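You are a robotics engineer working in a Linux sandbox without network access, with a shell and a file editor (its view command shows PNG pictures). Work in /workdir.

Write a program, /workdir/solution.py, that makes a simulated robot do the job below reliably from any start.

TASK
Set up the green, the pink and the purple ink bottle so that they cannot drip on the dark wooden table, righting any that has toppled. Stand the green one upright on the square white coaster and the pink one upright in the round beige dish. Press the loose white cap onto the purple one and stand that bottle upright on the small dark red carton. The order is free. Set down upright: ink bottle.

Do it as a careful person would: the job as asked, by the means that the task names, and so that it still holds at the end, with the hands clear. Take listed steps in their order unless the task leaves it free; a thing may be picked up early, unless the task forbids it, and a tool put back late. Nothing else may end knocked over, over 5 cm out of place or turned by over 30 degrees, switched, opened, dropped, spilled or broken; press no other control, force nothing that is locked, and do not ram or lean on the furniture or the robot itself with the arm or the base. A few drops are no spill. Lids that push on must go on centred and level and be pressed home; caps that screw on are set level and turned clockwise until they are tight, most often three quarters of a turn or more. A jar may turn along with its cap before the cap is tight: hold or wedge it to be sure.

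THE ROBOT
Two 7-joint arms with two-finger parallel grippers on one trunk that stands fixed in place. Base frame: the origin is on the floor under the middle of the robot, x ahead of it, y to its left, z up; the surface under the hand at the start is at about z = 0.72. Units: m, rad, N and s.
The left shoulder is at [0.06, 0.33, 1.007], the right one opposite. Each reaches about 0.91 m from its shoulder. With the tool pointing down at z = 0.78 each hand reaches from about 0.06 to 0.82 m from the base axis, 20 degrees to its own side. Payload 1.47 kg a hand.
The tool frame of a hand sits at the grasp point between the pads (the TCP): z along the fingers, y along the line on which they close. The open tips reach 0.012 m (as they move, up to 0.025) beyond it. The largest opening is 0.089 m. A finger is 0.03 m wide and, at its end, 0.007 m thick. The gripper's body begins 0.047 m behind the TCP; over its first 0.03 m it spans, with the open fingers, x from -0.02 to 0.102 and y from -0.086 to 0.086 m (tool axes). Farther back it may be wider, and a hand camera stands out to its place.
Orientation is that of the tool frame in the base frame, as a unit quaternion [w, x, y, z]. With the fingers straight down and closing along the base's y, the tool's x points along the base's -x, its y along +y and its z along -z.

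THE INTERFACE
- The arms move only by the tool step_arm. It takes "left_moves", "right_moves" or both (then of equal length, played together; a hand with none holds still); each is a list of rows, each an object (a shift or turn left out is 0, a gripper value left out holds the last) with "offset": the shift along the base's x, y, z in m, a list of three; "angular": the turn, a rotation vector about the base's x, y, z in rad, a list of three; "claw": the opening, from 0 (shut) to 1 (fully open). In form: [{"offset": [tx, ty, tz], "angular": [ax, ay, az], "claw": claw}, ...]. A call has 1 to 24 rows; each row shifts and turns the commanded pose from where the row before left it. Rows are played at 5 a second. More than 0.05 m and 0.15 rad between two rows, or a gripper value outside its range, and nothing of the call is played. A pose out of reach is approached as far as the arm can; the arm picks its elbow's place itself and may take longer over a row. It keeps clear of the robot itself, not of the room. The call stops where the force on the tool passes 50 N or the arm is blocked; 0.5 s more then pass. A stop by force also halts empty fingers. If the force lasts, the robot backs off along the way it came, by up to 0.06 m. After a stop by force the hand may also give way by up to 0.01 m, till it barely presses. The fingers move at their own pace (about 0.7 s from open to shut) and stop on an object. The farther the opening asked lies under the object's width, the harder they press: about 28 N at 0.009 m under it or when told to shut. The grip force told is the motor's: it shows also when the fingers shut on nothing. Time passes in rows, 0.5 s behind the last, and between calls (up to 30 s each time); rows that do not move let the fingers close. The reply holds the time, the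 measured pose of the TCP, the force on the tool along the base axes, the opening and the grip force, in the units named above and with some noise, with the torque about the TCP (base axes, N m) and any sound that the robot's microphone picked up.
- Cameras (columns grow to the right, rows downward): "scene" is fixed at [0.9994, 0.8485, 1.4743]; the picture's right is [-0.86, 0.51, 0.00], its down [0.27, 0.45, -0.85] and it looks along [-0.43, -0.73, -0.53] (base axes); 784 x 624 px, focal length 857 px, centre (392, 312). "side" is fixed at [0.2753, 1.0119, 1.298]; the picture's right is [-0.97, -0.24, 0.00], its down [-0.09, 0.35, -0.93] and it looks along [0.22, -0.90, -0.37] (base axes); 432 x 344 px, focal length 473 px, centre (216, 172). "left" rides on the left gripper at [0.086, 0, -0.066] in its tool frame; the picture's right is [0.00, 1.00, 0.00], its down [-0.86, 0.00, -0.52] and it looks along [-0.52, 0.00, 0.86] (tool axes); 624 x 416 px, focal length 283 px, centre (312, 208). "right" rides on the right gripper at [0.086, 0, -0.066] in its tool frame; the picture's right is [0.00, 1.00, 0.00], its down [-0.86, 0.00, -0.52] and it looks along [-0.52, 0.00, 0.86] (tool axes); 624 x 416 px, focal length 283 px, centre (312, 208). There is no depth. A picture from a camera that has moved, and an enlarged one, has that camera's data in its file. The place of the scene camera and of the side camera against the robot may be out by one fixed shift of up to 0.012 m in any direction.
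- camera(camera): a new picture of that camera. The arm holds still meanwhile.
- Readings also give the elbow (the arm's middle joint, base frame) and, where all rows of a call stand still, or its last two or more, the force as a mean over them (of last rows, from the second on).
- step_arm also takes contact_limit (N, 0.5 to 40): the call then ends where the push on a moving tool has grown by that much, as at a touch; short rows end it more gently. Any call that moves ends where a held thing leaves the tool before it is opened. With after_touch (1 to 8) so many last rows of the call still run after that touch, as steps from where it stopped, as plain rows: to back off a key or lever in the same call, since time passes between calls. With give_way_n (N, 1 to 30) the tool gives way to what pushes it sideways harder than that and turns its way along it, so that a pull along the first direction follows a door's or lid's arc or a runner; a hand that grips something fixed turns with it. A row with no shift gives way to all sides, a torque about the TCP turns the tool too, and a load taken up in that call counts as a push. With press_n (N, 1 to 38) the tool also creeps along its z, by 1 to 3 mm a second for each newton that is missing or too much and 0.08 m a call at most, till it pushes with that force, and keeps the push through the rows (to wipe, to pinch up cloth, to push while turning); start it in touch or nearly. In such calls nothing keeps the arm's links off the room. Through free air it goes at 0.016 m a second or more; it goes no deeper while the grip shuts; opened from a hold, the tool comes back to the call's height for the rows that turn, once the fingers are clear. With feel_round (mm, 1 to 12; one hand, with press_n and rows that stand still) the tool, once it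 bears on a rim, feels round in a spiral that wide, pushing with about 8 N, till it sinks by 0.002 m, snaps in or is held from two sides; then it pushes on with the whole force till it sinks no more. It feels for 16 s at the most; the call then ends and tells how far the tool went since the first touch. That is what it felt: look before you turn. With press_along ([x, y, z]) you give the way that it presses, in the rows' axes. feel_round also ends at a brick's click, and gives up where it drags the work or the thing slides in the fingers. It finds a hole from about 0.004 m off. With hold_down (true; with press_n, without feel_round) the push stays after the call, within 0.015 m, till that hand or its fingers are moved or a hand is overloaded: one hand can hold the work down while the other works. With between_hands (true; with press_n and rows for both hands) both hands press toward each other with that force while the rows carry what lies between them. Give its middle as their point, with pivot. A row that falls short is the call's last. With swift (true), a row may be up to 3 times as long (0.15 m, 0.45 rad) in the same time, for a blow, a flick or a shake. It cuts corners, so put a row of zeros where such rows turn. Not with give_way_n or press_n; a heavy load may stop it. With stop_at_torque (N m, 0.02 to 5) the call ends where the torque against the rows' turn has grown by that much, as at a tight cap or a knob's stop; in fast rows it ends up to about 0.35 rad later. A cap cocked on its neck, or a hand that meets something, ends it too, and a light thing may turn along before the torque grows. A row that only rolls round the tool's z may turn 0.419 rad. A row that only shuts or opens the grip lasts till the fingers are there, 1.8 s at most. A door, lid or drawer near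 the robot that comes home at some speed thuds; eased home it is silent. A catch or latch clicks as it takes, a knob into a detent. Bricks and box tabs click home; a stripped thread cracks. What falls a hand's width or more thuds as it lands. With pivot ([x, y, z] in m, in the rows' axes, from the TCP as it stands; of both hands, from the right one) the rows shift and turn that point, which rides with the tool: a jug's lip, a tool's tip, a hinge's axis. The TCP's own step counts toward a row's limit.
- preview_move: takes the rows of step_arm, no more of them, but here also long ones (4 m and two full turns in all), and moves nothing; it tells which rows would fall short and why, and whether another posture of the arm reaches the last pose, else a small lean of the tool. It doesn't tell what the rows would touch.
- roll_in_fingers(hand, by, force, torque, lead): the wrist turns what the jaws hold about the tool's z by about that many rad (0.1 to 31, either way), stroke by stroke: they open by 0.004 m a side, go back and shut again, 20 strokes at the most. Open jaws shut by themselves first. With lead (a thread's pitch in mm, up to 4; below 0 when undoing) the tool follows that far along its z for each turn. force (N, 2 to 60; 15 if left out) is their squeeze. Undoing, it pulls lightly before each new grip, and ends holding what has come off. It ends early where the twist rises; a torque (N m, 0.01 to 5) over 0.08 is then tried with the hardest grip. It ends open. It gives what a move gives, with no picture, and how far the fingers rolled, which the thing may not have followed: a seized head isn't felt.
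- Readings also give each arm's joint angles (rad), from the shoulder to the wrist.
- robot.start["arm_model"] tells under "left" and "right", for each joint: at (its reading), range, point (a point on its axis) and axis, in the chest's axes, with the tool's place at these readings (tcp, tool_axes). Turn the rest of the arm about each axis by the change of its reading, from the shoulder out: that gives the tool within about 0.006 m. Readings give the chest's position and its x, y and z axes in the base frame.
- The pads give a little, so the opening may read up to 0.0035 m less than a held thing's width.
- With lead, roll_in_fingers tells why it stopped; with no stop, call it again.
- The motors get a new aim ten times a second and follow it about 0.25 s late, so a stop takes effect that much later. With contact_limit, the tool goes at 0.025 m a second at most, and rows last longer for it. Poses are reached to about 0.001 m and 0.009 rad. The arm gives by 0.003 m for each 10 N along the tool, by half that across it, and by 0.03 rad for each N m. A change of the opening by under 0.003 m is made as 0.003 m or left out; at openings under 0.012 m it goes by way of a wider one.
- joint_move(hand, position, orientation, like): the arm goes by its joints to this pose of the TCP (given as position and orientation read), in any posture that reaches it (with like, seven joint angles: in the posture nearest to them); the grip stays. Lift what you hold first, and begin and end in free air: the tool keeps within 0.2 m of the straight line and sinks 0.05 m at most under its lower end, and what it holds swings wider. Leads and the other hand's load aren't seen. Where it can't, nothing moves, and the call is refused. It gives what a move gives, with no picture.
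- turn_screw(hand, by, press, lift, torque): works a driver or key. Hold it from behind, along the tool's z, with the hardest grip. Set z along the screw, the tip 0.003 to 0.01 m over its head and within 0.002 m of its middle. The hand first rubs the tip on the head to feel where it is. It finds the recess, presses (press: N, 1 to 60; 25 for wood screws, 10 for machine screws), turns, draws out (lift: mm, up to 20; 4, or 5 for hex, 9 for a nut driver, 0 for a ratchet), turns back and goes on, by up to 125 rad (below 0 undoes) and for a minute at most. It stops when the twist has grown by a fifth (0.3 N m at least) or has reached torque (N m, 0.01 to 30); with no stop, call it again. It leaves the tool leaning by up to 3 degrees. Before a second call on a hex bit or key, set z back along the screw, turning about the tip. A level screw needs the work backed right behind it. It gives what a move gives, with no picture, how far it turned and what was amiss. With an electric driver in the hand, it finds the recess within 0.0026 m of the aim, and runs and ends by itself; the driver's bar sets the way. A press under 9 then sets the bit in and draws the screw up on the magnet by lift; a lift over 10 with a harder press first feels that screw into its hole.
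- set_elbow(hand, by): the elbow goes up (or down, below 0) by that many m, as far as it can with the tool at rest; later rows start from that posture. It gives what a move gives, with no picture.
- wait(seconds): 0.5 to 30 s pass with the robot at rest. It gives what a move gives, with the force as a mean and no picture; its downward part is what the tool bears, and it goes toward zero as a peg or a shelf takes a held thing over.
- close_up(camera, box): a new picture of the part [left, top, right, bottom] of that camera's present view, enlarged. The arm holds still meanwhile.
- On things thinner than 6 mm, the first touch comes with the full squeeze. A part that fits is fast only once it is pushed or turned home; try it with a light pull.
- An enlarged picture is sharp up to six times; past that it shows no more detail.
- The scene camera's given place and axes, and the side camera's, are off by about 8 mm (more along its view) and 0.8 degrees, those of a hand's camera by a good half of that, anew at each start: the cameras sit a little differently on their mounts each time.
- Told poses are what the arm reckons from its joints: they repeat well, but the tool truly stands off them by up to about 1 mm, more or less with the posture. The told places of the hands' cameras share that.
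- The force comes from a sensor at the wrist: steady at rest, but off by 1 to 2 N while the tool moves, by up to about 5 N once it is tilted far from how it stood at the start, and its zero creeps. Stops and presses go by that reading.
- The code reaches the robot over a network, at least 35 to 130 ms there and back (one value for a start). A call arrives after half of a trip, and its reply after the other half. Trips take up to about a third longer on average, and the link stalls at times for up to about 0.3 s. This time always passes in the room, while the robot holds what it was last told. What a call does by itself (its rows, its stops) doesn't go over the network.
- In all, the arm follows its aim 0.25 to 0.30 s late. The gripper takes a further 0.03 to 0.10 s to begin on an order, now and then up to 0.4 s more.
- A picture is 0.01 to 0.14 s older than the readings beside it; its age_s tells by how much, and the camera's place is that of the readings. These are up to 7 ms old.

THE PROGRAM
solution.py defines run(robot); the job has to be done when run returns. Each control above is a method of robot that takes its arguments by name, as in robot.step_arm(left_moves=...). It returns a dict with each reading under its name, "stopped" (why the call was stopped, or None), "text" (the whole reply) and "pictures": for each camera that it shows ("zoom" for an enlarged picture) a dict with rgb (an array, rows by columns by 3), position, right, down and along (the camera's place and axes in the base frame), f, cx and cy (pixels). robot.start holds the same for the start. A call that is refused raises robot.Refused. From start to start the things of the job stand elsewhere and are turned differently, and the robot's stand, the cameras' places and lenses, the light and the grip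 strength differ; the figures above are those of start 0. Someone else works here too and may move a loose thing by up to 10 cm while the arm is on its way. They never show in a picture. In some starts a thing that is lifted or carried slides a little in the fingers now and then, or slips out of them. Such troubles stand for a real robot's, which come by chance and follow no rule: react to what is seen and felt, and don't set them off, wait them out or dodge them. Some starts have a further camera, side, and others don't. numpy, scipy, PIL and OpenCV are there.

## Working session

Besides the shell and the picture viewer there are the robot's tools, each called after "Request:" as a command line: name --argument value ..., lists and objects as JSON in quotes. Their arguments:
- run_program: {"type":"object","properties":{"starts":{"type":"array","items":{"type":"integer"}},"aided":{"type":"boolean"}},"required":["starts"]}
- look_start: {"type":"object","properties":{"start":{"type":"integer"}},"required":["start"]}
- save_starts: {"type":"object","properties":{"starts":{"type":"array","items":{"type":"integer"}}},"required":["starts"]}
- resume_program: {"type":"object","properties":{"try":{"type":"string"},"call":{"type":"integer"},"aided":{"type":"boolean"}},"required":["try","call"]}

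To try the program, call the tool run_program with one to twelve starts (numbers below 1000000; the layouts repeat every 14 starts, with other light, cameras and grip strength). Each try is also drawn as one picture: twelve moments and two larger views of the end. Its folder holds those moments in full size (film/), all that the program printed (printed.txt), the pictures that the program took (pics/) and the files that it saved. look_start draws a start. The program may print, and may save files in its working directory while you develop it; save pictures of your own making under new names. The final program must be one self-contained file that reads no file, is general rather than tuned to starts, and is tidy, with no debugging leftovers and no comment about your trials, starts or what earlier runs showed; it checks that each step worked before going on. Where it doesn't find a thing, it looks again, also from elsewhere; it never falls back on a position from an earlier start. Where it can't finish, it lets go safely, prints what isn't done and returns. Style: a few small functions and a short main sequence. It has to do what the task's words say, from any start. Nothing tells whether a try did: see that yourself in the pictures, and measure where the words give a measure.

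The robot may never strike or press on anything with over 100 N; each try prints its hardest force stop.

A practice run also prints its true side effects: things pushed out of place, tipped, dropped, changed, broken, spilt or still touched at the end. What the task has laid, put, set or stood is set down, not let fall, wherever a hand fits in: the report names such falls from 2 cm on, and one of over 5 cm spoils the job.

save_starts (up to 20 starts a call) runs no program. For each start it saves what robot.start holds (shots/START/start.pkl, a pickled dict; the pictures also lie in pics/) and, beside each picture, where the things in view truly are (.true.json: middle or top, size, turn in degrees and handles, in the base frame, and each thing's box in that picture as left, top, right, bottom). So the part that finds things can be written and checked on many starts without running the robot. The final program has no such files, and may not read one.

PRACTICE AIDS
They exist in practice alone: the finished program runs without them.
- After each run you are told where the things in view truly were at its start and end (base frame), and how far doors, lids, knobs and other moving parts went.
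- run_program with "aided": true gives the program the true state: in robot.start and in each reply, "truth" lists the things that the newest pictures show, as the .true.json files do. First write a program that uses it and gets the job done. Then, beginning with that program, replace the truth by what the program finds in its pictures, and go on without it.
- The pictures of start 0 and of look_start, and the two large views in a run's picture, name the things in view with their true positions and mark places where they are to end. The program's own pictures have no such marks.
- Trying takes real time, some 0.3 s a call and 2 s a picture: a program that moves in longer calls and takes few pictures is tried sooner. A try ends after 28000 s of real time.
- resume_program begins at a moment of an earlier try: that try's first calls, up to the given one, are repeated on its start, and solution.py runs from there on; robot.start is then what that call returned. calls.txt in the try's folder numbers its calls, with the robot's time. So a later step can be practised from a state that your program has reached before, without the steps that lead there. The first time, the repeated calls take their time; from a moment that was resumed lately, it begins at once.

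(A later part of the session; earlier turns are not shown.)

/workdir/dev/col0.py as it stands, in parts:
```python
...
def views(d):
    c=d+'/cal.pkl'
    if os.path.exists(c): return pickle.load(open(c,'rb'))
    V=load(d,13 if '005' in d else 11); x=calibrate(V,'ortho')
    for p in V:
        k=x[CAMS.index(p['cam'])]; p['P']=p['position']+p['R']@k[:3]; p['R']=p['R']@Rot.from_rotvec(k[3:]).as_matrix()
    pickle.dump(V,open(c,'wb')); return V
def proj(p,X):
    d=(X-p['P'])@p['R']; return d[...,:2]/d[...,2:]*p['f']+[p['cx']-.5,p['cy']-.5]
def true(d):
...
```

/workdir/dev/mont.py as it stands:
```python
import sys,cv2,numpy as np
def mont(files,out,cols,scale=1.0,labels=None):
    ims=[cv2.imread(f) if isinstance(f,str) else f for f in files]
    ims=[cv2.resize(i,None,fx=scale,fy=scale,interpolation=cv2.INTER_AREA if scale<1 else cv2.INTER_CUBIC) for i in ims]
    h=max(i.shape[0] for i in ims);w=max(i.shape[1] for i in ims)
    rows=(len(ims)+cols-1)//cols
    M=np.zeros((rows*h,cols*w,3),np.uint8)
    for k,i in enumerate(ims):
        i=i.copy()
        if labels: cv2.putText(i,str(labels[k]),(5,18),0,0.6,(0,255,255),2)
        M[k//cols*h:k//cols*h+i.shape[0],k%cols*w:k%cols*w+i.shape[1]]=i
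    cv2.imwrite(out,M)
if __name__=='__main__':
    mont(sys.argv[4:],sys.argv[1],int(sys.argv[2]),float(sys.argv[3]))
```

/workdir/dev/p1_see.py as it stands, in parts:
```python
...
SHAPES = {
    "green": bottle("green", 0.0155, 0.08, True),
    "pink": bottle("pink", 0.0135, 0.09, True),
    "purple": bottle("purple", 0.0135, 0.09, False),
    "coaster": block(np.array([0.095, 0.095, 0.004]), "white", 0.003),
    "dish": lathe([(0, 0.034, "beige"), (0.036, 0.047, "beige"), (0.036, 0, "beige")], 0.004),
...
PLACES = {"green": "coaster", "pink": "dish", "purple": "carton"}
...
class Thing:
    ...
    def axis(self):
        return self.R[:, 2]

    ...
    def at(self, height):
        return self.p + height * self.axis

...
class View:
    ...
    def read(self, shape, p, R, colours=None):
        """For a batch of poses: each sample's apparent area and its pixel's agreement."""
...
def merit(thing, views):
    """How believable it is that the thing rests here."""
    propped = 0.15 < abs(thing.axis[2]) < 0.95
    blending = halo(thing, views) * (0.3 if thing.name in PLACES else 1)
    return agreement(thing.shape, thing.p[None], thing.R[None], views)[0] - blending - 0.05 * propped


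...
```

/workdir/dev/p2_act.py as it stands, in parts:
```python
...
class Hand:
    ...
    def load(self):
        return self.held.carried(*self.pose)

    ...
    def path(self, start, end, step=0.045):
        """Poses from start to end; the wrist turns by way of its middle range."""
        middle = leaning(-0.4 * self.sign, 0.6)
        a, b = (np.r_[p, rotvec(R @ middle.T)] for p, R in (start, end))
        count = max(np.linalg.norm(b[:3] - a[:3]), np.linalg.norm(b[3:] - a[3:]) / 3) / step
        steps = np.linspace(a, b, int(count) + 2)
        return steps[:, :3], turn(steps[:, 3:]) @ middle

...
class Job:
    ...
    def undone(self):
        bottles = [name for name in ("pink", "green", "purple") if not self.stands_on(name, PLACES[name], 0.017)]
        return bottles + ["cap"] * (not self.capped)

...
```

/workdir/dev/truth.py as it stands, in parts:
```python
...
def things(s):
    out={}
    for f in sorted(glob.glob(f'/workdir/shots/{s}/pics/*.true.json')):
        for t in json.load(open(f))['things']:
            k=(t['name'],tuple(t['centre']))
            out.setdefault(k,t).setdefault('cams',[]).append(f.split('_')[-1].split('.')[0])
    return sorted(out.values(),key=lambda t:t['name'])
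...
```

```bash
cd /workdir/dev; wc -l p1_see.py p2_act.py sol.py; cat > hook.py <<'E'


# ======== development logging (not part of the final program)
import builtins, time, pickle, traceback
LOG = open("log.txt", "w")
STATE = {}
def log(*a): builtins.print("%6.1f" % STATE["job"].readings.get("clock", 0) if "job" in STATE else "", *a, file=LOG, flush=True)
def print(*a): builtins.print(*a); log("PRINT", *a)
def mm(v): return np.round(np.asarray(v) * 1e3, 1).tolist()
TRUE_NAME = {"green": "ink refill", "pink": "ink refill", "purple": "ink refill", "cap": "ink refill cap", "coaster": "coaster blank", "dish": "sorting dish", "carton": "gems carton"}
def err(t):
    T = [x for x in STATE.get("truth", []) if x["name"] == TRUE_NAME[t.name]]
    if not T: return ""
    c = t.at((t.shape.height - .022) / 2) if t.name in PLACES and t.shape is not SHAPES["purple"] else t.middle
    x = min(T, key=lambda x: np.linalg.norm(c - x["centre"]))
    return "err %s tilt %d/%d" % (mm(c - x["centre"]), np.degrees(np.arccos(np.clip(t.axis[2], -1, 1))), x["tilt"])
def desc(t): return "%s p%s a%s %s" % (t.name, np.round(t.p, 4).tolist(), np.round(t.axis, 2).tolist(), err(t))
def wrap(cls, name, before=None, after=None):
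    f = getattr(cls, name)
    def g(self, *a, **k):
        if before: before(self, *a, **k)
        r = f(self, *a, **k)
        if after: after(self, r, *a, **k)
        return r
    setattr(cls, name, g)
class Spy:
    def __init__(s, r): s.r = r; s.n = 0; s.Refused = r.Refused; s.start = r.start
    def __getattr__(s, name):
        def call(**k):
            s.n += 1; r = getattr(s.r, name)(**k)
            if name == "camera" and r.get("truth"):
                if k["camera"] == "left": STATE["truth"] = []
                STATE["truth"] = STATE.get("truth", []) + list(r["truth"])
            if name in ("camera", "close_up"):
                STATE["last"] = (STATE.get("last", []) + [(s.n, k["camera"], list(r["pictures"].values())[0])])[-12:]
            if name == "preview_move" and any("fall short" in x for x in r): log("  #%d preview" % s.n, r["text"][:150])
            if name in ("step_arm", "joint_move"):
                h = k.get("hand") or ("left" if "left_moves" in k else "right")
                log("  #%d" % s.n, name[:5], h[0], len(k.get(h + "_moves", [])), r[h + "_position"], "F", r[h + "_ft_force"], "w", r[h + "_gripper_width"], "q", np.round(r[h + "_joint angles"], 1).tolist(), r.get("heard") or "", (r["stopped"] or "")[:70])
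            return r
        return call
def pdesc(pl):
    if pl is None: return "none"
    g = pl.grip; hd = lambda R: np.degrees(np.arctan2(R[0, 1], -R[1, 1]))
    return "%s %s cost %.1f a%d h%d hd%d/%d gap%d/%d" % (g.name, pl.hand.name, pl.cost, round(np.degrees(np.arctan2(g.axis[0], -g.axis[2]))), round(-(g.p - Z * .007) @ g.axis * 1e3), hd(pl.taking[2]), hd(pl.setting[2]), pl.taking[3] * 1e3, pl.setting[3] * 1e3)
def dump(tag):
    j = STATE["job"]
    pickle.dump(dict(last=STATE["last"], things={n: (t.p, t.R) for n, t in j.things.items()}, clutter=np.float32(j.clutter), free=j.free_spot, table=j.table, mounts=j.mounts, whites=j.whites, capped=j.capped,
                     readings={k: v for k, v in j.readings.items() if k not in ("pictures", "truth")}, held={n: h.held and (h.held.name, h.held.p, h.held.R) for n, h in j.hands.items()}), open("d%03d_%s.pkl" % (j.robot.n, tag), "wb"))
def surveyed(j, r):
    log("SURVEY table %.4f" % j.table, "undone", j.undone()); dump("survey")
    for t in j.things.values(): log("   ", desc(t), "merit %.2f" % STATE["merit"].get(t.name, -9))
wrap(Job, "__init__", after=lambda j, r, robot: STATE.update(job=j, merit={}))
wrap(Job, "survey", after=surveyed)
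wrap(Job, "look", after=lambda j, r, *a: STATE["last"].__setitem__(slice(None), STATE["last"][-3 - len(r):]) or dump("look"))
wrap(Job, "best_plan", after=lambda j, r, *a: log("PLAN", pdesc(r)))
wrap(Job, "refit", after=lambda j, r, *a: log("refit", desc(r)))
wrap(Job, "cap_on_top", after=lambda j, r, v: log("cap on top", desc(r), "off", mm(r.p - j.things["purple"].at(.09)), "views", len(v), "merit %.2f" % merit(r, v)))
wrap(Job, "refit_load", before=lambda j, h, v: STATE.update(old=h.held), after=lambda j, r, h, v: log("load", desc(h.load), "CHANGED %s" % mm(h.held.middle - STATE["old"].middle) if h.held is not STATE["old"] else ""))
for _n in ("take", "hand_over", "set_down", "press_cap", "back_off"): wrap(Job, _n, before=lambda j, *a, n=_n: log(n.upper()))
_find = find
def find(name, shape, views, *a):
    t = _find(name, shape, views, *a); STATE["merit"][name] = merit(t, views)
    if name == "cap": log("loose cap", desc(t), "merit %.2f" % STATE["merit"][name])
    return t
_vacated = vacated
def vacated(thing, views):
    o = []
    for v in views:
        a, g = v.read(thing.shape, thing.p[None], thing.R[None]); t = v.read(thing.shape, thing.p[None], thing.R[None], 0)[1]
        o.append((a[t > .5].sum() / a.sum(), a[g > 0].sum() / a.sum()))
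    r = _vacated(thing, views); o = np.array(o)
    if r or o[:, 0].sum() > .2: log("vacated?", thing.name, r, np.round(o, 2).tolist())
    if r: dump("vacated")
    return r
_run = run
def run(robot):
    t0 = time.time()
    try: _run(Spy(robot))
    except Exception: builtins.print(traceback.format_exc()[-900:]); log(traceback.format_exc())
    log("END real %.0f" % (time.time() - t0))
E
cat > mk.sh <<'E'
#!/bin/bash
cd /workdir/dev; cat p1_see.py p2_act.py > sol.py
if [ "$1" = final ]; then cp sol.py ../solution.py; else cat sol.py hook.py > ../solution.py; fi
python -c "import sys; sys.path.insert(0,'/workdir/dev'); import sol" && wc -l sol.py
E
chmod +x mk.sh; ./mk.sh; df -h /workdir | tail -1
```

```text
  400 p1_see.py
  622 p2_act.py
 1022 sol.py
 2044 total
1022 sol.py
/dev/vda        252G  2.1G   80G   3% /
```

Request:
run_program --starts '[32]' --aided true

```text
start 32: the program ran to its end; ended at 351 s after 457 calls; force stops 0; side effects: ink refill/cap tipped; picture: runs/007_start32/film.png
truly, at the start (base frame, m): ink refill middle [0.62, 0.147, 0.79], turned -180.0 degrees; coaster blank middle [0.658, -0.016, 0.722], turned 9.0 degrees; ink refill middle [0.7, 0.076, 0.734], turned -100.0 degrees; sorting dish middle [0.479, 0.186, 0.738], turned 59.0 degrees; ink refill middle [0.437, -0.127, 0.765], turned -175.0 degrees; gems carton middle [0.791, 0.127, 0.75], turned 36.0 degrees; ink refill cap middle [0.625, -0.15, 0.825], turned 180.0 degrees; ink refill cap middle [0.62, 0.147, 0.841], turned -180.0 degrees; ink refill middle [0.625, -0.15, 0.769], turned 180.0 degrees; storage box middle [0.66, -0.15, 0.795], turned 180.0 degrees; packing tape middle [0.495, 0.335, 0.744], turned 180.0 degrees; ink refill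 cap middle [0.53, 0.08, 0.731], turned 180.0 degrees; rubber stamp middle [0.64, 0.14, 0.735], turned 180.0 degrees; lid middle [0.785, -0.14, 0.814], turned 180.0 degrees
truly, at the end (base frame, m): ink refill middle [0.659, -0.017, 0.764], turned 149.0 degrees; coaster blank middle [0.658, -0.016, 0.722], turned 9.0 degrees; ink refill middle [0.644, 0.232, 0.734], turned 172.0 degrees; sorting dish middle [0.479, 0.186, 0.738], turned 59.0 degrees; ink refill middle [0.437, -0.127, 0.765], turned -175.0 degrees; gems carton middle [0.791, 0.127, 0.75], turned 36.0 degrees; packing tape middle [0.491, 0.342, 0.744], turned 174.0 degrees; ink refill cap middle [0.625, -0.15, 0.825], turned 180.0 degrees; ink refill middle [0.625, -0.15, 0.769], turned 180.0 degrees; storage box middle [0.66, -0.15, 0.795], turned 180.0 degrees; ink refill cap middle [0.636, 0.176, 0.734], turned 172.0 degrees; rubber stamp middle [0.641, 0.14, 0.735], turned -179.0 degrees; ink refill cap middle [0.659, -0.017, 0.815], turned 149.0 degrees; ink refill cap middle [0.455, 0.005, 0.727], turned -19.0 degrees; paper pad middle [0.764, 0.269, 0.75], turned 179.0 degrees; lid middle [0.785, -0.14, 0.814], turned 180.0 degrees
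truly, parts that move: clamp lamp power switch slides from 0 (shut) to 14 (open) mm: 0 at the start, 0 to 0 on the way, 0 at the end
Looking again: the other hand cannot get at the pink
Looking again: the other hand cannot get at the pink
Looking again: the other hand cannot get at the pink
Looking again: the other hand cannot get at the pink
Looking again: the other hand cannot get at the pink
Looking again: the other hand cannot get at the pink
Looking again: the other hand cannot get at the pink
Looking again: the right hand was stopped: stopped in row 6 (left hand): the held thing left the tool; the commanded pose is now the measured one
While backing off: the pink left the fingers
Looking again: the left hand was stopped: stopped in row 1 (left hand): the held thing left the tool; the commanded pose is now the measured one
Looking again: the green left the fingers
Looking again: the cap left the fingers
Looking again: the other hand cannot get at the pink
Not done: pink, green, purple, cap
```

```bash
cd /workdir/runs/007_start32; grep -v " step_ \| joint " log.txt | cut -c1-190 | head -60; grep -n "left the tool\|TAKE\|HAND_OVER\|SET_DOWN\|PRINT\|END" log.txt | cut -c1-170 | tail -32
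```

```text
  26.4 loose cap cap p[0.5317, 0.0785, 0.7191] a[0.0, 0.0, 1.0] err [1.7, -1.5, -0.9] tilt 0/0 merit 0.87
  26.4 cap on top cap p[0.4514, -0.1247, 0.8091] a[0.0, 0.0, 1.0] err [-173.6, 25.3, -4.9] tilt 0/0 off [13.2, 2.9, 0.0] views 9 merit 0.03
  26.4 SURVEY table 0.7191 undone ['pink', 'green', 'purple', 'cap']
  26.4     green p[0.6215, 0.1459, 0.7493] a[0.0, 0.0, 1.0] err [1.5, -1.1, -0.7] tilt 0/0 merit 0.62
  26.4     pink p[0.657, 0.0816, 0.7352] a[0.99, -0.17, 0.0] err [1.4, -2.0, 1.2] tilt 89/90 merit 0.74
  26.4     purple p[0.4383, -0.1276, 0.7191] a[0.0, 0.0, 1.0] err [1.3, -0.6, -0.9] tilt 0/0 merit 0.55
  26.4     coaster p[0.6593, -0.0165, 0.7191] a[0.0, 0.0, 1.0] err [1.3, -0.5, -0.9] tilt 0/0 merit 0.82
  26.4     dish p[0.4821, 0.1829, 0.7191] a[0.0, 0.0, 1.0] err [3.1, -3.1, -0.9] tilt 0/0 merit 0.81
  26.4     carton p[0.7919, 0.1242, 0.7191] a[0.0, 0.0, 1.0] err [0.9, -2.8, -0.9] tilt 0/0 merit 0.65
  26.4     cap p[0.5317, 0.0785, 0.7191] a[0.0, 0.0, 1.0] err [1.7, -1.5, -0.9] tilt 0/0 merit 0.87
  26.4 PLAN pink left cost 1.9 a100 h28 hd-9/-66 gap10/30
  26.4 TAKE
  50.4 refit pink p[0.6571, 0.0824, 0.7352] a[0.98, -0.18, 0.0] err [1.4, -1.6, 1.2] tilt 89/90
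  57.6 HAND_OVER
  63.3 load pink p[0.5295, 0.0387, 0.9] a[0.0, -0.9, 0.44] err [-0.3, -1.8, 0.6] tilt 64/64 
  63.3   #44 preview right hand would fall short: row 7, 8 (row 7: the arm would meet the other arm; short by 0.078 m and 0.419 rad; no clear posture reaches the last pose
  63.3   #45 preview right hand would fall short: row 7, 8 (row 7: the arm would meet the other arm; short by 0.082 m and 0.489 rad; no clear posture reaches the last pose
  63.3   #46 preview right hand would fall short: row 8 (row 8: the arm would meet the other arm; short by 0.06 m and 0.0 rad; no clear posture reaches the last pose from 
  63.3   #47 preview right hand would fall short: row 8 (row 8: the arm would meet the other arm; short by 0.042 m and 0.0 rad; no clear posture reaches the last pose from
  63.3   #48 preview right hand would fall short: row 8 (row 8: the arm would meet the other arm; short by 0.06 m and 0.0 rad; no clear posture reaches the last pose from 
  63.3   #49 preview right hand would fall short: row 8 (row 8: the arm would meet the other arm; short by 0.042 m and 0.0 rad; no clear posture reaches the last pose from
  63.3   #50 preview right hand would fall short: row 6, 7 (row 6: the arm would meet the other arm; short by 0.074 m and 0.349 rad; no clear posture reaches the last pose
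  63.3   #51 preview right hand would fall short: row 8 (row 8: the arm would meet the other arm; short by 0.024 m and 0.0 rad; no clear posture reaches the last pose from
  63.3   #52 preview right hand would fall short: row 8 (row 8: the arm would meet the other arm; short by 0.059 m and 0.0 rad; no clear posture reaches the last pose from
  63.3   #53 preview right hand would fall short: row 7 (row 7: the arm would meet the other arm; short by 0.016 m and 0.0 rad; no clear posture reaches the last pose from
  63.3   #54 preview right hand would fall short: row 7 (row 7: the arm would meet the other arm; short by 0.06 m and 0.0 rad; no clear posture reaches the last pose from 
  63.3   #55 preview right hand would fall short: row 7 (row 7: the arm would meet the other arm; short by 0.016 m and 0.0 rad; no clear posture reaches the last pose from
  63.3   #56 preview right hand would fall short: row 7 (row 7: the arm would meet the other arm; short by 0.058 m and 0.0 rad; no clear posture reaches the last pose from
  63.3   #57 preview right hand would fall short: row 7 (row 7: the arm would meet the other arm; short by 0.059 m and 0.0 rad; no clear posture reaches the last pose from
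  63.3   #58 preview right hand would fall short: row 7, 8 (row 7: the arm would meet the other arm; short by 0.085 m and 0.454 rad; no clear posture reaches the last pose
  63.3   #59 preview right hand would fall short: row 7 (row 7: the arm would meet the other arm; short by 0.016 m and 0.0 rad; no clear posture reaches the last pose from
  63.3   #60 preview right hand would fall short: row 8 (row 8: the arm would meet the other arm; short by 0.024 m and 0.0 rad; no clear posture reaches the last pose from
  63.3   #61 preview right hand would fall short: row 8 (row 8: the arm would meet the other arm; short by 0.042 m and 0.0 rad; no clear posture reaches the last pose from
  63.3   #62 preview right hand would fall short: row 8 (row 8: the arm would meet the other arm; short by 0.024 m and 0.0 rad; no clear posture reaches the last pose from
  63.3   #63 preview right hand would fall short: row 6, 7 (row 6: the arm would meet the other arm; short by 0.074 m and 0.297 rad; no clear posture reaches the last pose
  63.3 PLAN none
  63.3 PRINT Looking again: the other hand cannot get at the pink
  63.3 BACK_OFF
  72.0 SURVEY table 0.7191 undone ['pink', 'green', 'purple', 'cap']
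  72.0     green p[0.6215, 0.1459, 0.7493] a[0.0, 0.0, 1.0] err [1.5, -1.1, -0.7] tilt 0/0 merit 0.62
  72.0     purple p[0.4383, -0.1276, 0.7191] a[0.0, 0.0, 1.0] err [1.3, -0.6, -0.9] tilt 0/0 merit 0.55
  72.0     coaster p[0.6593, -0.0165, 0.7191] a[0.0, 0.0, 1.0] err [1.3, -0.5, -0.9] tilt 0/0 merit 0.82
  72.0     dish p[0.4821, 0.1829, 0.7191] a[0.0, 0.0, 1.0] err [3.1, -3.1, -0.9] tilt 0/0 merit 0.81
  72.0     carton p[0.7919, 0.1242, 0.7191] a[0.0, 0.0, 1.0] err [0.9, -2.8, -0.9] tilt 0/0 merit 0.65
  72.0     cap p[0.5317, 0.0785, 0.7191] a[0.0, 0.0, 1.0] err [1.7, -1.5, -0.9] tilt 0/0 merit 0.87
  72.0 HAND_OVER
  73.4 load pink p[0.5294, 0.0398, 0.8984] a[-0.0, -0.9, 0.43] err [-0.8, -1.7, 1.0] tilt 64/64 
  73.4   #77 preview right hand would fall short: row 7, 8 (row 7: the arm would meet the other arm; short by 0.077 m and 0.419 rad; no clear posture reaches the last pose
  73.4   #78 preview right hand would fall short: row 8 (row 8: the arm would meet the other arm; short by 0.06 m and 0.0 rad; no clear posture reaches the last pose from 
  73.4   #79 preview right hand would fall short: row 7, 8 (row 7: the arm would meet the other arm; short by 0.08 m and 0.489 rad; no clear posture reaches the last pose 
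  73.4   #80 preview right hand would fall short: row 8 (row 8: the arm would meet the other arm; short by 0.042 m and 0.0 rad; no clear posture reaches the last pose from
  73.4   #81 preview right hand would fall short: row 8 (row 8: the arm would meet the other arm; short by 0.06 m and 0.0 rad; no clear posture reaches the last pose from 
  73.4   #82 preview right hand would fall short: row 8 (row 8: the arm would meet the other arm; short by 0.042 m and 0.0 rad; no clear posture reaches the last pose from
  73.4   #83 preview right hand would fall short: row 8 (row 8: the arm would meet the other arm; short by 0.025 m and 0.0 rad; no clear posture reaches the last pose from
  73.4   #84 preview right hand would fall short: row 8 (row 8: the arm would meet the other arm; short by 0.06 m and 0.0 rad; no clear posture reaches the last pose from 
  73.4   #85 preview right hand would fall short: row 7 (row 7: the arm would meet the other arm; short by 0.018 m and 0.0 rad; no clear posture reaches the last pose from
  73.4   #86 preview right hand would fall short: row 7 (row 7: the arm would meet the other arm; short by 0.06 m and 0.0 rad; no clear posture reaches the last pose from 
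  73.4   #87 preview right hand would fall short: row 7 (row 7: the arm would meet the other arm; short by 0.018 m and 0.0 rad; no clear posture reaches the last pose from
  73.4   #88 preview right hand would fall short: row 7 (row 7: the arm would meet the other arm; short by 0.059 m and 0.0 rad; no clear posture reaches the last pose from
  73.4   #89 preview right hand would fall short: row 7 (row 7: the arm would meet the other arm; short by 0.06 m and 0.0 rad; no clear posture reaches the last pose from 
66:  72.0 HAND_OVER
90:  73.4 PRINT Looking again: the other hand cannot get at the pink
101:  83.1 HAND_OVER
125:  84.5 PRINT Looking again: the other hand cannot get at the pink
136:  94.8 HAND_OVER
160:  96.2 PRINT Looking again: the other hand cannot get at the pink
171: 104.6 HAND_OVER
195: 106.0 PRINT Looking again: the other hand cannot get at the pink
206: 114.1 HAND_OVER
230: 115.5 PRINT Looking again: the other hand cannot get at the pink
241: 125.3 HAND_OVER
265: 126.7 PRINT Looking again: the other hand cannot get at the pink
268: 133.7   #265 step_ r 6 [0.439, -0.2801, 1.0292] F [-0.2, -0.5, -0.6] w 0.0198 q [-2.4, 1.0, 2.3, 2.9, -0.5, 0.4, -0.3] thud, thud stopped in row 6 (left hand): the h
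269: 136.0 PRINT Looking again: the right hand was stopped: stopped in row 6 (left hand): the held thing left the tool; the commanded pose is now the measured one
271: 136.0 PRINT While backing off: the pink left the fingers
272: 136.0   #266 step_ l 3 [0.5113, 0.0267, 0.9517] F [2.3, 1.3, -2.3] w 0.0189 q [-1.7, -0.1, 2.3, 2.6, -0.2, -0.5, -0.7]  stopped in row 1 (left hand): the held thing 
273: 136.8 PRINT Looking again: the left hand was stopped: stopped in row 1 (left hand): the held thing left the tool; the commanded pose is now the measured one
299: 166.4 TAKE
306: 190.7 SET_DOWN
307: 190.7   #305 step_ l 2 [0.6178, 0.1472, 0.8791] F [1.3, 0.2, -1.5] w 0.0227 q [-0.8, 0.6, 1.2, 2.1, -1.5, 0.5, 1.1]  stopped in row 2 (left hand): the held thing lef
308: 192.1 PRINT Looking again: the green left the fingers
334: 220.3 TAKE
340: 245.1 SET_DOWN
355: 263.3 TAKE
362: 275.8 SET_DOWN
364: 277.5   #385 step_ l 9 [0.467, -0.0522, 0.8486] F [0.2, 0.1, -0.4] w 0.0067 q [0.1, 0.4, 0.7, 2.0, -0.5, 0.6, 0.6] thud stopped in row 6 (left hand): the held thing 
365: 279.5 PRINT Looking again: the cap left the fingers
389: 304.7 TAKE
397: 327.6 HAND_OVER
422: 331.8 PRINT Looking again: the other hand cannot get at the pink
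431: 350.5 PRINT Not done: pink, green, purple, cap
432: 350.5 END real 726
```

View /workdir/runs/007_start32/film.png

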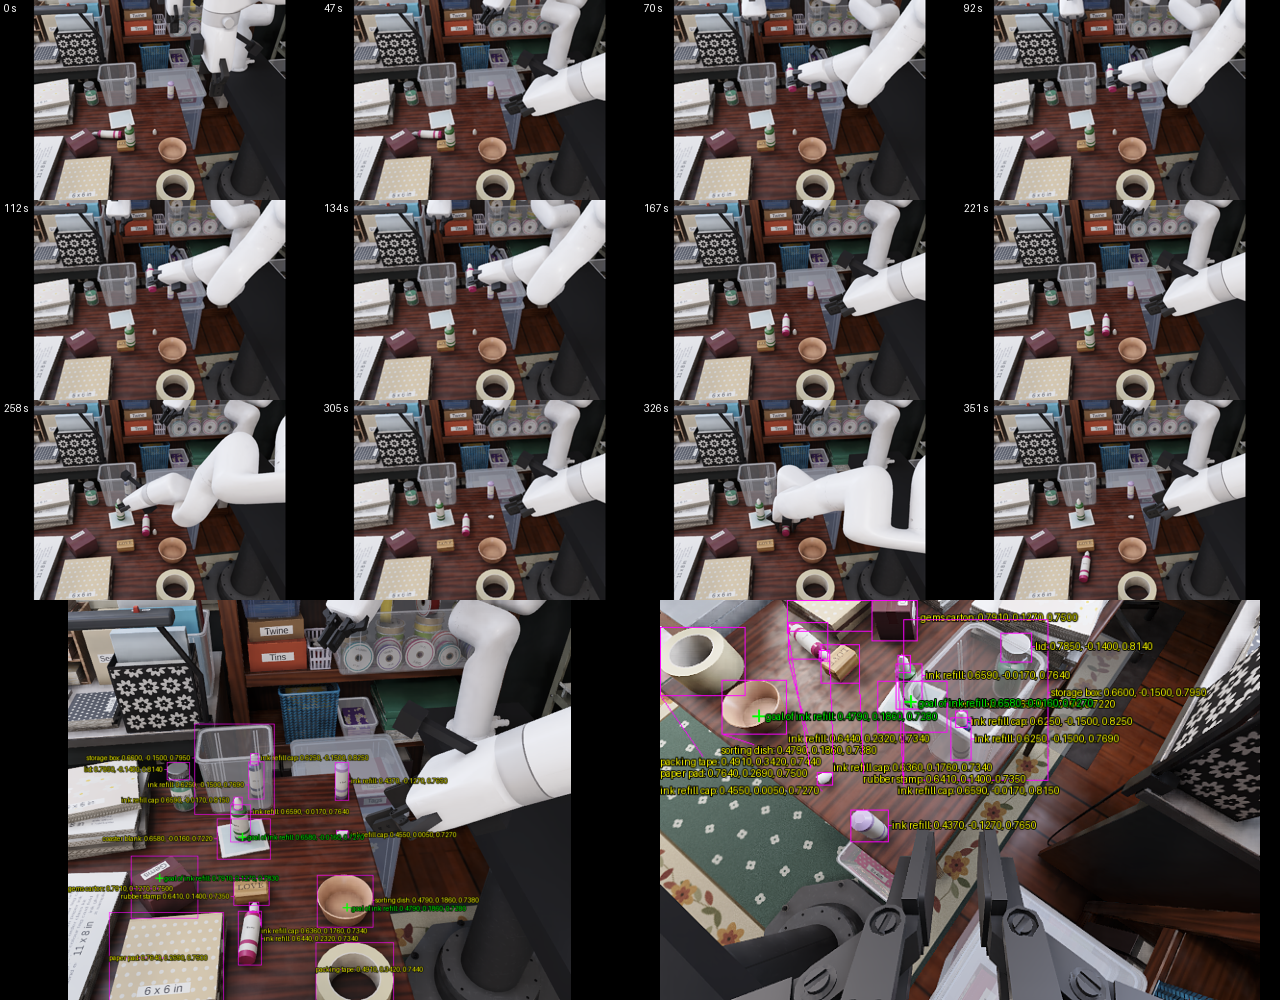

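```bash
cd /workdir/runs/007_start32; sed -n '22,42p;266,272p;298,309p;333,366p' log.txt | grep -v preview | cut -c1-175; sed -n '423,431p' log.txt | cut -c1-200; grep -n "^26[3-6] \|^30[3-6] " calls.txt | cut -c1-300
```

```text
  26.4 TAKE
  26.4   #21 step_ l 8 [0.6674, 0.0649, 0.8824] F [0.6, -0.3, -0.1] w 0.0416 q [-2.2, -0.8, 2.4, 1.4, 0.3, 1.0, 0.1]  
  49.4   #22 step_ l 2 [0.6659, 0.0648, 0.8226] F [0.5, -0.2, 0.1] w 0.0416 q [-2.2, -0.8, 2.5, 1.5, 0.3, 0.9, 0.1]  
  50.4 refit pink p[0.6571, 0.0824, 0.7352] a[0.98, -0.18, 0.0] err [1.4, -1.6, 1.2] tilt 89/90
  50.4   #29 step_ l 1 [0.6698, 0.0676, 0.8079] F [0.2, 0.2, -0.6] w 0.0416 q [-2.2, -0.9, 2.5, 1.5, 0.4, 0.8, 0.1]  
  52.3   #30 step_ l 2 [0.6805, 0.074, 0.7565] F [0.3, -0.3, -0.4] w 0.0416 q [-2.3, -1.0, 2.6, 1.4, 0.4, 0.8, 0.1]  
  55.1   #31 step_ l 2 [0.6805, 0.0749, 0.7553] F [0.4, -0.4, -0.4] w 0.0416 q [-2.3, -1.0, 2.6, 1.4, 0.4, 0.8, 0.1]  
  56.1   #35 step_ l 1 [0.6806, 0.0748, 0.7555] F [0.6, -0.4, -0.3] w 0.0282 q [-2.3, -1.0, 2.6, 1.4, 0.4, 0.8, 0.1]  
  57.6 HAND_OVER
  57.6   #36 step_ l 3 [0.6805, 0.0747, 0.8298] F [0.5, -0.2, -1.1] w 0.0282 q [-2.2, -0.8, 2.5, 1.4, 0.3, 0.9, 0.1]  
  59.4   #37 step_ l 16 [0.5151, 0.023, 0.9238] F [2.2, 1.3, -2.8] w 0.0282 q [-1.8, -0.2, 2.4, 2.6, -0.2, -0.6, -0.6]  
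  63.3 load pink p[0.5295, 0.0387, 0.9] a[0.0, -0.9, 0.44] err [-0.3, -1.8, 0.6] tilt 64/64 
 126.7 BACK_OFF
 126.7   #263 step_ r 6 [0.6444, -0.292, 0.9993] F [0.4, -0.5, -0.5] w 0.0198 q [-1.3, 1.2, 1.6, 1.7, -0.4, 1.0, -1.2]  
 133.7   #265 step_ r 6 [0.439, -0.2801, 1.0292] F [-0.2, -0.5, -0.6] w 0.0198 q [-2.4, 1.0, 2.3, 2.9, -0.5, 0.4, -0.3] thud, thud stopped in row 6 (left hand): the held thing
 136.0 PRINT Looking again: the right hand was stopped: stopped in row 6 (left hand): the held thing left the tool; the commanded pose is now the measured one
 136.0 BACK_OFF
 136.0 PRINT While backing off: the pink left the fingers
 136.0   #266 step_ l 3 [0.5113, 0.0267, 0.9517] F [2.3, 1.3, -2.3] w 0.0189 q [-1.7, -0.1, 2.3, 2.6, -0.2, -0.5, -0.7]  stopped in row 1 (left hand): the held thing left the 
 166.4 PLAN green left cost 0.2 a35 h65 hd-15/-45 gap30/20
 166.4 TAKE
 166.4   #290 step_ l 6 [0.5783, 0.1576, 0.8771] F [1.0, 0.6, -1.4] w 0.0528 q [-1.0, 0.5, 1.2, 2.3, -1.5, 0.4, 1.2]  
 182.4 refit green p[0.6216, 0.1462, 0.749] a[0.0, 0.0, 1.0] err [1.6, -0.8, -1.0] tilt 0/0
 182.4   #297 step_ l 1 [0.5871, 0.1566, 0.865] F [1.3, 0.5, -1.3] w 0.0528 q [-0.9, 0.6, 1.2, 2.2, -1.6, 0.4, 1.2]  
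 185.1   #298 step_ l 2 [0.6179, 0.1471, 0.8191] F [1.2, 0.4, -1.3] w 0.0528 q [-0.7, 0.7, 1.0, 2.1, -1.8, 0.4, 1.3]  
 188.0   #299 step_ l 2 [0.6177, 0.1473, 0.8201] F [1.4, 0.4, -1.4] w 0.0528 q [-0.7, 0.7, 1.0, 2.1, -1.7, 0.4, 1.3]  
 189.0   #303 step_ l 1 [0.6177, 0.1473, 0.8201] F [1.3, 0.2, -1.3] w 0.032 q [-0.7, 0.7, 1.0, 2.1, -1.7, 0.4, 1.3]  
 190.7 SET_DOWN
 190.7   #305 step_ l 2 [0.6178, 0.1472, 0.8791] F [1.3, 0.2, -1.5] w 0.0227 q [-0.8, 0.6, 1.2, 2.1, -1.5, 0.5, 1.1]  stopped in row 2 (left hand): the held thing left the too
 192.1 PRINT Looking again: the green left the fingers
 192.1 BACK_OFF
 220.3 PLAN green left cost 0.3 a50 h65 hd-29/-45 gap19/22
 220.3 TAKE
 220.3   #329 step_ l 6 [0.5705, 0.1801, 0.8635] F [1.7, 1.1, -2.1] w 0.0528 q [-0.7, 0.4, 0.9, 2.6, -0.1, -0.5, -0.4]  
 237.2 refit green p[0.6222, 0.1513, 0.7495] a[0.0, 0.0, 1.0] err [0.2, -0.7, -0.5] tilt 0/0
 237.2   #336 step_ l 1 [0.5816, 0.1747, 0.8551] F [2.1, 1.3, -2.0] w 0.0528 q [-0.6, 0.5, 0.9, 2.5, -0.1, -0.5, -0.5]  
 239.8   #337 step_ l 2 [0.6171, 0.154, 0.8187] F [1.8, 1.1, -2.1] w 0.0528 q [-0.4, 0.6, 0.7, 2.4, 0.0, -0.6, -0.6]  
 242.6   #341 step_ l 1 [0.6171, 0.154, 0.8188] F [1.9, 1.1, -2.0] w 0.0317 q [-0.4, 0.6, 0.7, 2.4, 0.0, -0.6, -0.6]  
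 245.1 SET_DOWN
 245.1   #343 step_ l 3 [0.6172, 0.1542, 0.8923] F [1.6, 1.2, -2.9] w 0.0317 q [-0.6, 0.4, 0.9, 2.4, 0.0, -0.4, -0.4]  
 246.7   #344 step_ l 6 [0.6556, -0.0121, 0.8923] F [1.9, 1.4, -2.4] w 0.0317 q [-0.1, 0.6, 0.7, 2.0, 0.0, -0.2, -0.5]  
 248.5   #345 step_ l 3 [0.6546, -0.0123, 0.817] F [1.5, 1.4, -2.4] w 0.0317 q [-0.0, 0.8, 0.6, 2.0, -0.0, -0.3, -0.6]  
 249.9 refit coaster p[0.6595, -0.0179, 0.7191] a[0.0, 0.0, 1.0] err [1.5, -1.9, -0.9] tilt 0/0
 249.9 load green p[0.6586, -0.0165, 0.7477] a[0.0, 0.0, 1.0] err [0.6, -1.4, -0.3] tilt 0/0 
 249.9   #352 step_ l 1 [0.6556, -0.0137, 0.8008] F [1.4, 1.4, -2.4] w 0.0317 q [-0.0, 0.9, 0.6, 1.9, -0.0, -0.4, -0.6]  
 252.3   #353 step_ l 16 [0.6554, -0.014, 0.7927] F [1.7, 1.5, -1.3] w 0.0317 q [-0.0, 0.9, 0.6, 1.9, -0.0, -0.4, -0.6]  stopped in row 9 (left hand): the force on the tool ch
 254.8   #357 step_ l 1 [0.6554, -0.014, 0.7927] F [1.6, 1.4, -1.7] w 0.0538 q [-0.0, 0.9, 0.6, 1.9, -0.0, -0.4, -0.6]  
 256.4   #358 step_ l 2 [0.62, 0.0216, 0.8346] F [1.6, 1.3, -1.7] w 0.0538 q [-0.2, 0.7, 0.7, 2.2, -0.1, -0.4, -0.5]  
 257.6 refit green p[0.6593, -0.0184, 0.7231] a[0.0, 0.0, 1.0] err [0.3, -1.4, -0.9] tilt 0/0
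 257.6   #365 step_ l 5 [0.586, 0.0407, 1.0285] F [2.1, 1.9, -1.6] w 0.0538 q [-1.0, 0.3, 1.5, 2.3, -0.1, 0.1, -0.3]  
 260.2   #366 joint l 0 [0.4398, 0.2798, 1.0292] F [1.7, 1.2, -2.1] w 0.0538 q [0.4, -0.9, -0.4, 2.9, 0.4, 0.4, -0.9]  
 263.3 PLAN pink left cost 3.4 a70 h36 hd-95/-66 gap5/30
 263.3 PLAN cap left cost 1.8 a12 h19 hd0/-45 gap4/30
 263.3 TAKE
 263.3   #369 step_ l 7 [0.5125, 0.0786, 0.8172] F [0.3, 0.2, -0.4] w 0.0237 q [-0.0, 0.3, 0.5, 2.2, -0.5, 0.5, 0.9]  
 267.9 refit cap p[0.5312, 0.079, 0.7191] a[0.0, 0.0, 1.0] err [1.2, -1.0, -0.9] tilt 0/0
 267.9   #376 step_ l 1 [0.5152, 0.0788, 0.8031] F [0.4, 0.0, -0.7] w 0.0237 q [0.0, 0.4, 0.5, 2.2, -0.6, 0.5, 1.0]  
 269.7   #377 step_ l 2 [0.5259, 0.0797, 0.7484] F [0.5, 0.1, -0.4] w 0.0237 q [0.1, 0.5, 0.4, 2.1, -0.7, 0.4, 1.1]  
 272.5   #378 step_ l 2 [0.5266, 0.0789, 0.7483] F [0.3, 0.0, -0.3] w 0.0237 q [0.1, 0.5, 0.4, 2.1, -0.7, 0.4, 1.1]  
 273.6   #382 step_ l 1 [0.5267, 0.079, 0.7483] F [0.4, 0.2, -0.5] w 0.0147 q [0.1, 0.5, 0.4, 2.1, -0.7, 0.4, 1.1]  
 275.8 SET_DOWN
 275.8   #384 step_ l 3 [0.5266, 0.0784, 0.8227] F [0.5, 0.0, -0.5] w 0.0147 q [-0.0, 0.4, 0.5, 2.1, -0.5, 0.6, 0.9]  
 277.5   #385 step_ l 9 [0.467, -0.0522, 0.8486] F [0.2, 0.1, -0.4] w 0.0067 q [0.1, 0.4, 0.7, 2.0, -0.5, 0.6, 0.6] thud stopped in row 6 (left hand): the held thing left the 
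 279.5 PRINT Looking again: the cap left the fingers
 279.5 BACK_OFF
 331.8 BACK_OFF
 331.8   #451 step_ l 9 [0.5808, 0.269, 0.8945] F [2.0, 1.2, -2.9] w 0.0272 q [-1.4, 0.9, 1.3, 2.2, -2.7, -0.0, 0.7]  
 338.4   #452 step_ l 3 [0.581, 0.2679, 0.8056] F [2.1, 1.5, -2.6] w 0.0272 q [-1.4, 1.2, 1.2, 2.2, -2.7, 0.1, 0.5]  
 339.7   #453 step_ l 22 [0.5813, 0.268, 0.7779] F [1.7, 1.1, -1.4] w 0.0272 q [-1.4, 1.3, 1.1, 2.2, -2.7, 0.2, 0.4]  stopped in row 11 (left hand): the force on the tool changed by as muc
 342.5   #454 step_ l 1 [0.5813, 0.2679, 0.778] F [2.3, 1.0, -1.4] w 0.0493 q [-1.3, 1.3, 1.1, 2.2, -2.7, 0.2, 0.4] thud 
 343.8   #455 step_ l 2 [0.5355, 0.2977, 0.8133] F [1.9, 1.1, -2.3] w 0.0493 q [-1.6, 1.2, 1.2, 2.3, -2.7, 0.1, 0.3]  
 344.8   #456 step_ l 5 [0.4923, 0.3006, 1.0289] F [2.1, 1.4, -2.5] w 0.0493 q [-2.2, 0.5, 1.9, 2.3, -2.3, -0.5, 0.6]  
 346.6   #457 joint l 0 [0.4401, 0.2795, 1.0293] F [1.5, 1.0, -1.8] w 0.0493 q [0.4, -0.9, -0.4, 2.9, 0.4, 0.4, -0.9]  
 350.5 PRINT Not done: pink, green, purple, cap
263:263 133.7 s step_arm
264:264 133.8 s camera
265:265 136.0 s step_arm
266:266 136.8 s step_arm
303:303 190.7 s step_arm
304:304 190.8 s preview_move
305:305 192.1 s step_arm
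306:306 193.4 s step_arm
```

```bash
cd /workdir/dev; python - <<'E'
import pickle,col0,numpy as np,cv2
from mont import mont
from scipy.spatial.transform import Rotation as Rot
s=pickle.load(open('../shots/0/start.pkl','rb')); m=s['arm_model']['left']; print({k:(v if k not in('joints',) else [j['range'] for j in v]) for k,v in m.items()} if isinstance(m,dict) else m)
ims=[]
for d in col0.RUNS:
    T=col0.true(d); p,a=T['pink']; c,yaw,size=T['carton']; R=Rot.from_euler('z',yaw).as_matrix()
    g=[]
    for h in (-.02,-.01,0,.01,.02,.03,.05,.07,.09):
        q=abs((p+h*a-c)@R)[:2]-np.array(size[:2])/2; g.append(int(round((np.linalg.norm(np.maximum(q,0))-.0135)*1e3)))
    print(d[-7:],g,p.round(3))
    if d[-2:] in('31','36','45','41','33','40'):
        V=col0.views(d); v=V[3] if '006' in d else V[4]; u,w=col0.proj(v,p+.03*a).astype(int); im=cv2.copyMakeBorder(v['rgb'],100,100,100,100,0); ims.append(im[w:w+200,u:u+200,::-1])
mont(ims,'m0.png',3,2)
E
```

```text
{'at': [1.06692, -0.41382, -0.39287, 2.0848, -0.15586, 1.44286, -2.41815], 'range': [[-3.05433, 3.05433], [-2.02458, 2.05949], [-3.05433, 3.05433], [-0.05236, 3.15905], [-3.05433, 3.05433], [-1.65806, 3.10669], [-3.05433, 3.05433]], 'point': [[0.06, 0.33, 0.0], [0.06, 0.33, 0.0], [0.0031, 0.4332, 0.2683], [0.0422, 0.404, 0.2878], [0.3119, 0.1815, 0.3203], [0.3119, 0.1815, 0.3203], [0.3689, 0.1311, 0.2234]], 'axis': [[0.0, 0.0, -1.0], [0.8757, 0.4828, 0.0], [0.1941, -0.3521, -0.9156], [0.6398, 0.753, -0.1539], [-0.743, 0.6572, 0.1266], [0.6625, 0.749, 0.0001], [-0.0007, 0.0005, 1.0]], 'slides': [False, False, False, False, False, False, False], 'tcp': [0.369, 0.131, 0.0736], 'tool_axes': [[-1.0, 0.0007, -0.0007], [0.0007, 1.0, -0.0005], [0.0007, -0.0005, -1.0]]}
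start28 [104, 94, 85, 75, 66, 57, 40, 27, 20] [0.648 0.029 0.734]
start29 [72, 64, 56, 48, 41, 33, 17, 2, -2] [0.658 0.105 0.762]
start30 [75, 68, 60, 53, 46, 38, 24, 14, 17] [0.665 0.061 0.734]
start31 [39, 30, 21, 12, 5, 2, 5, 8, 12] [ 0.706 -0.014  0.734]
start32 [98, 90, 82, 74, 67, 61, 47, 33, 19] [0.656 0.084 0.734]
start33 [104, 95, 87, 78, 70, 61, 45, 32, 25] [0.663 0.008 0.734]
start34 [143, 136, 128, 121, 115, 109, 98, 86, 75] [ 0.57  -0.031  0.734]
start35 [75, 65, 56, 46, 36, 27, 10, 2, 5] [0.652 0.012 0.734]
start36 [25, 16, 7, 2, 1, 1, 1, 1, 1] [0.652 0.011 0.734]
start37 [132, 122, 113, 103, 93, 84, 65, 45, 26] [0.64  0.074 0.734]
start39 [145, 137, 129, 121, 113, 106, 92, 78, 64] [0.566 0.024 0.734]
start40 [88, 78, 69, 59, 50, 41, 25, 13, 1] [ 0.654 -0.03   0.734]
start41 [18, 12, 8, 8, 11, 14, 20, 27, 33] [0.65  0.047 0.734]
start43 [72, 64, 56, 48, 41, 33, 17, 2, -2] [0.658 0.105 0.762]
start45 [39, 30, 21, 12, 5, 2, 5, 8, 12] [ 0.706 -0.014  0.734]
```

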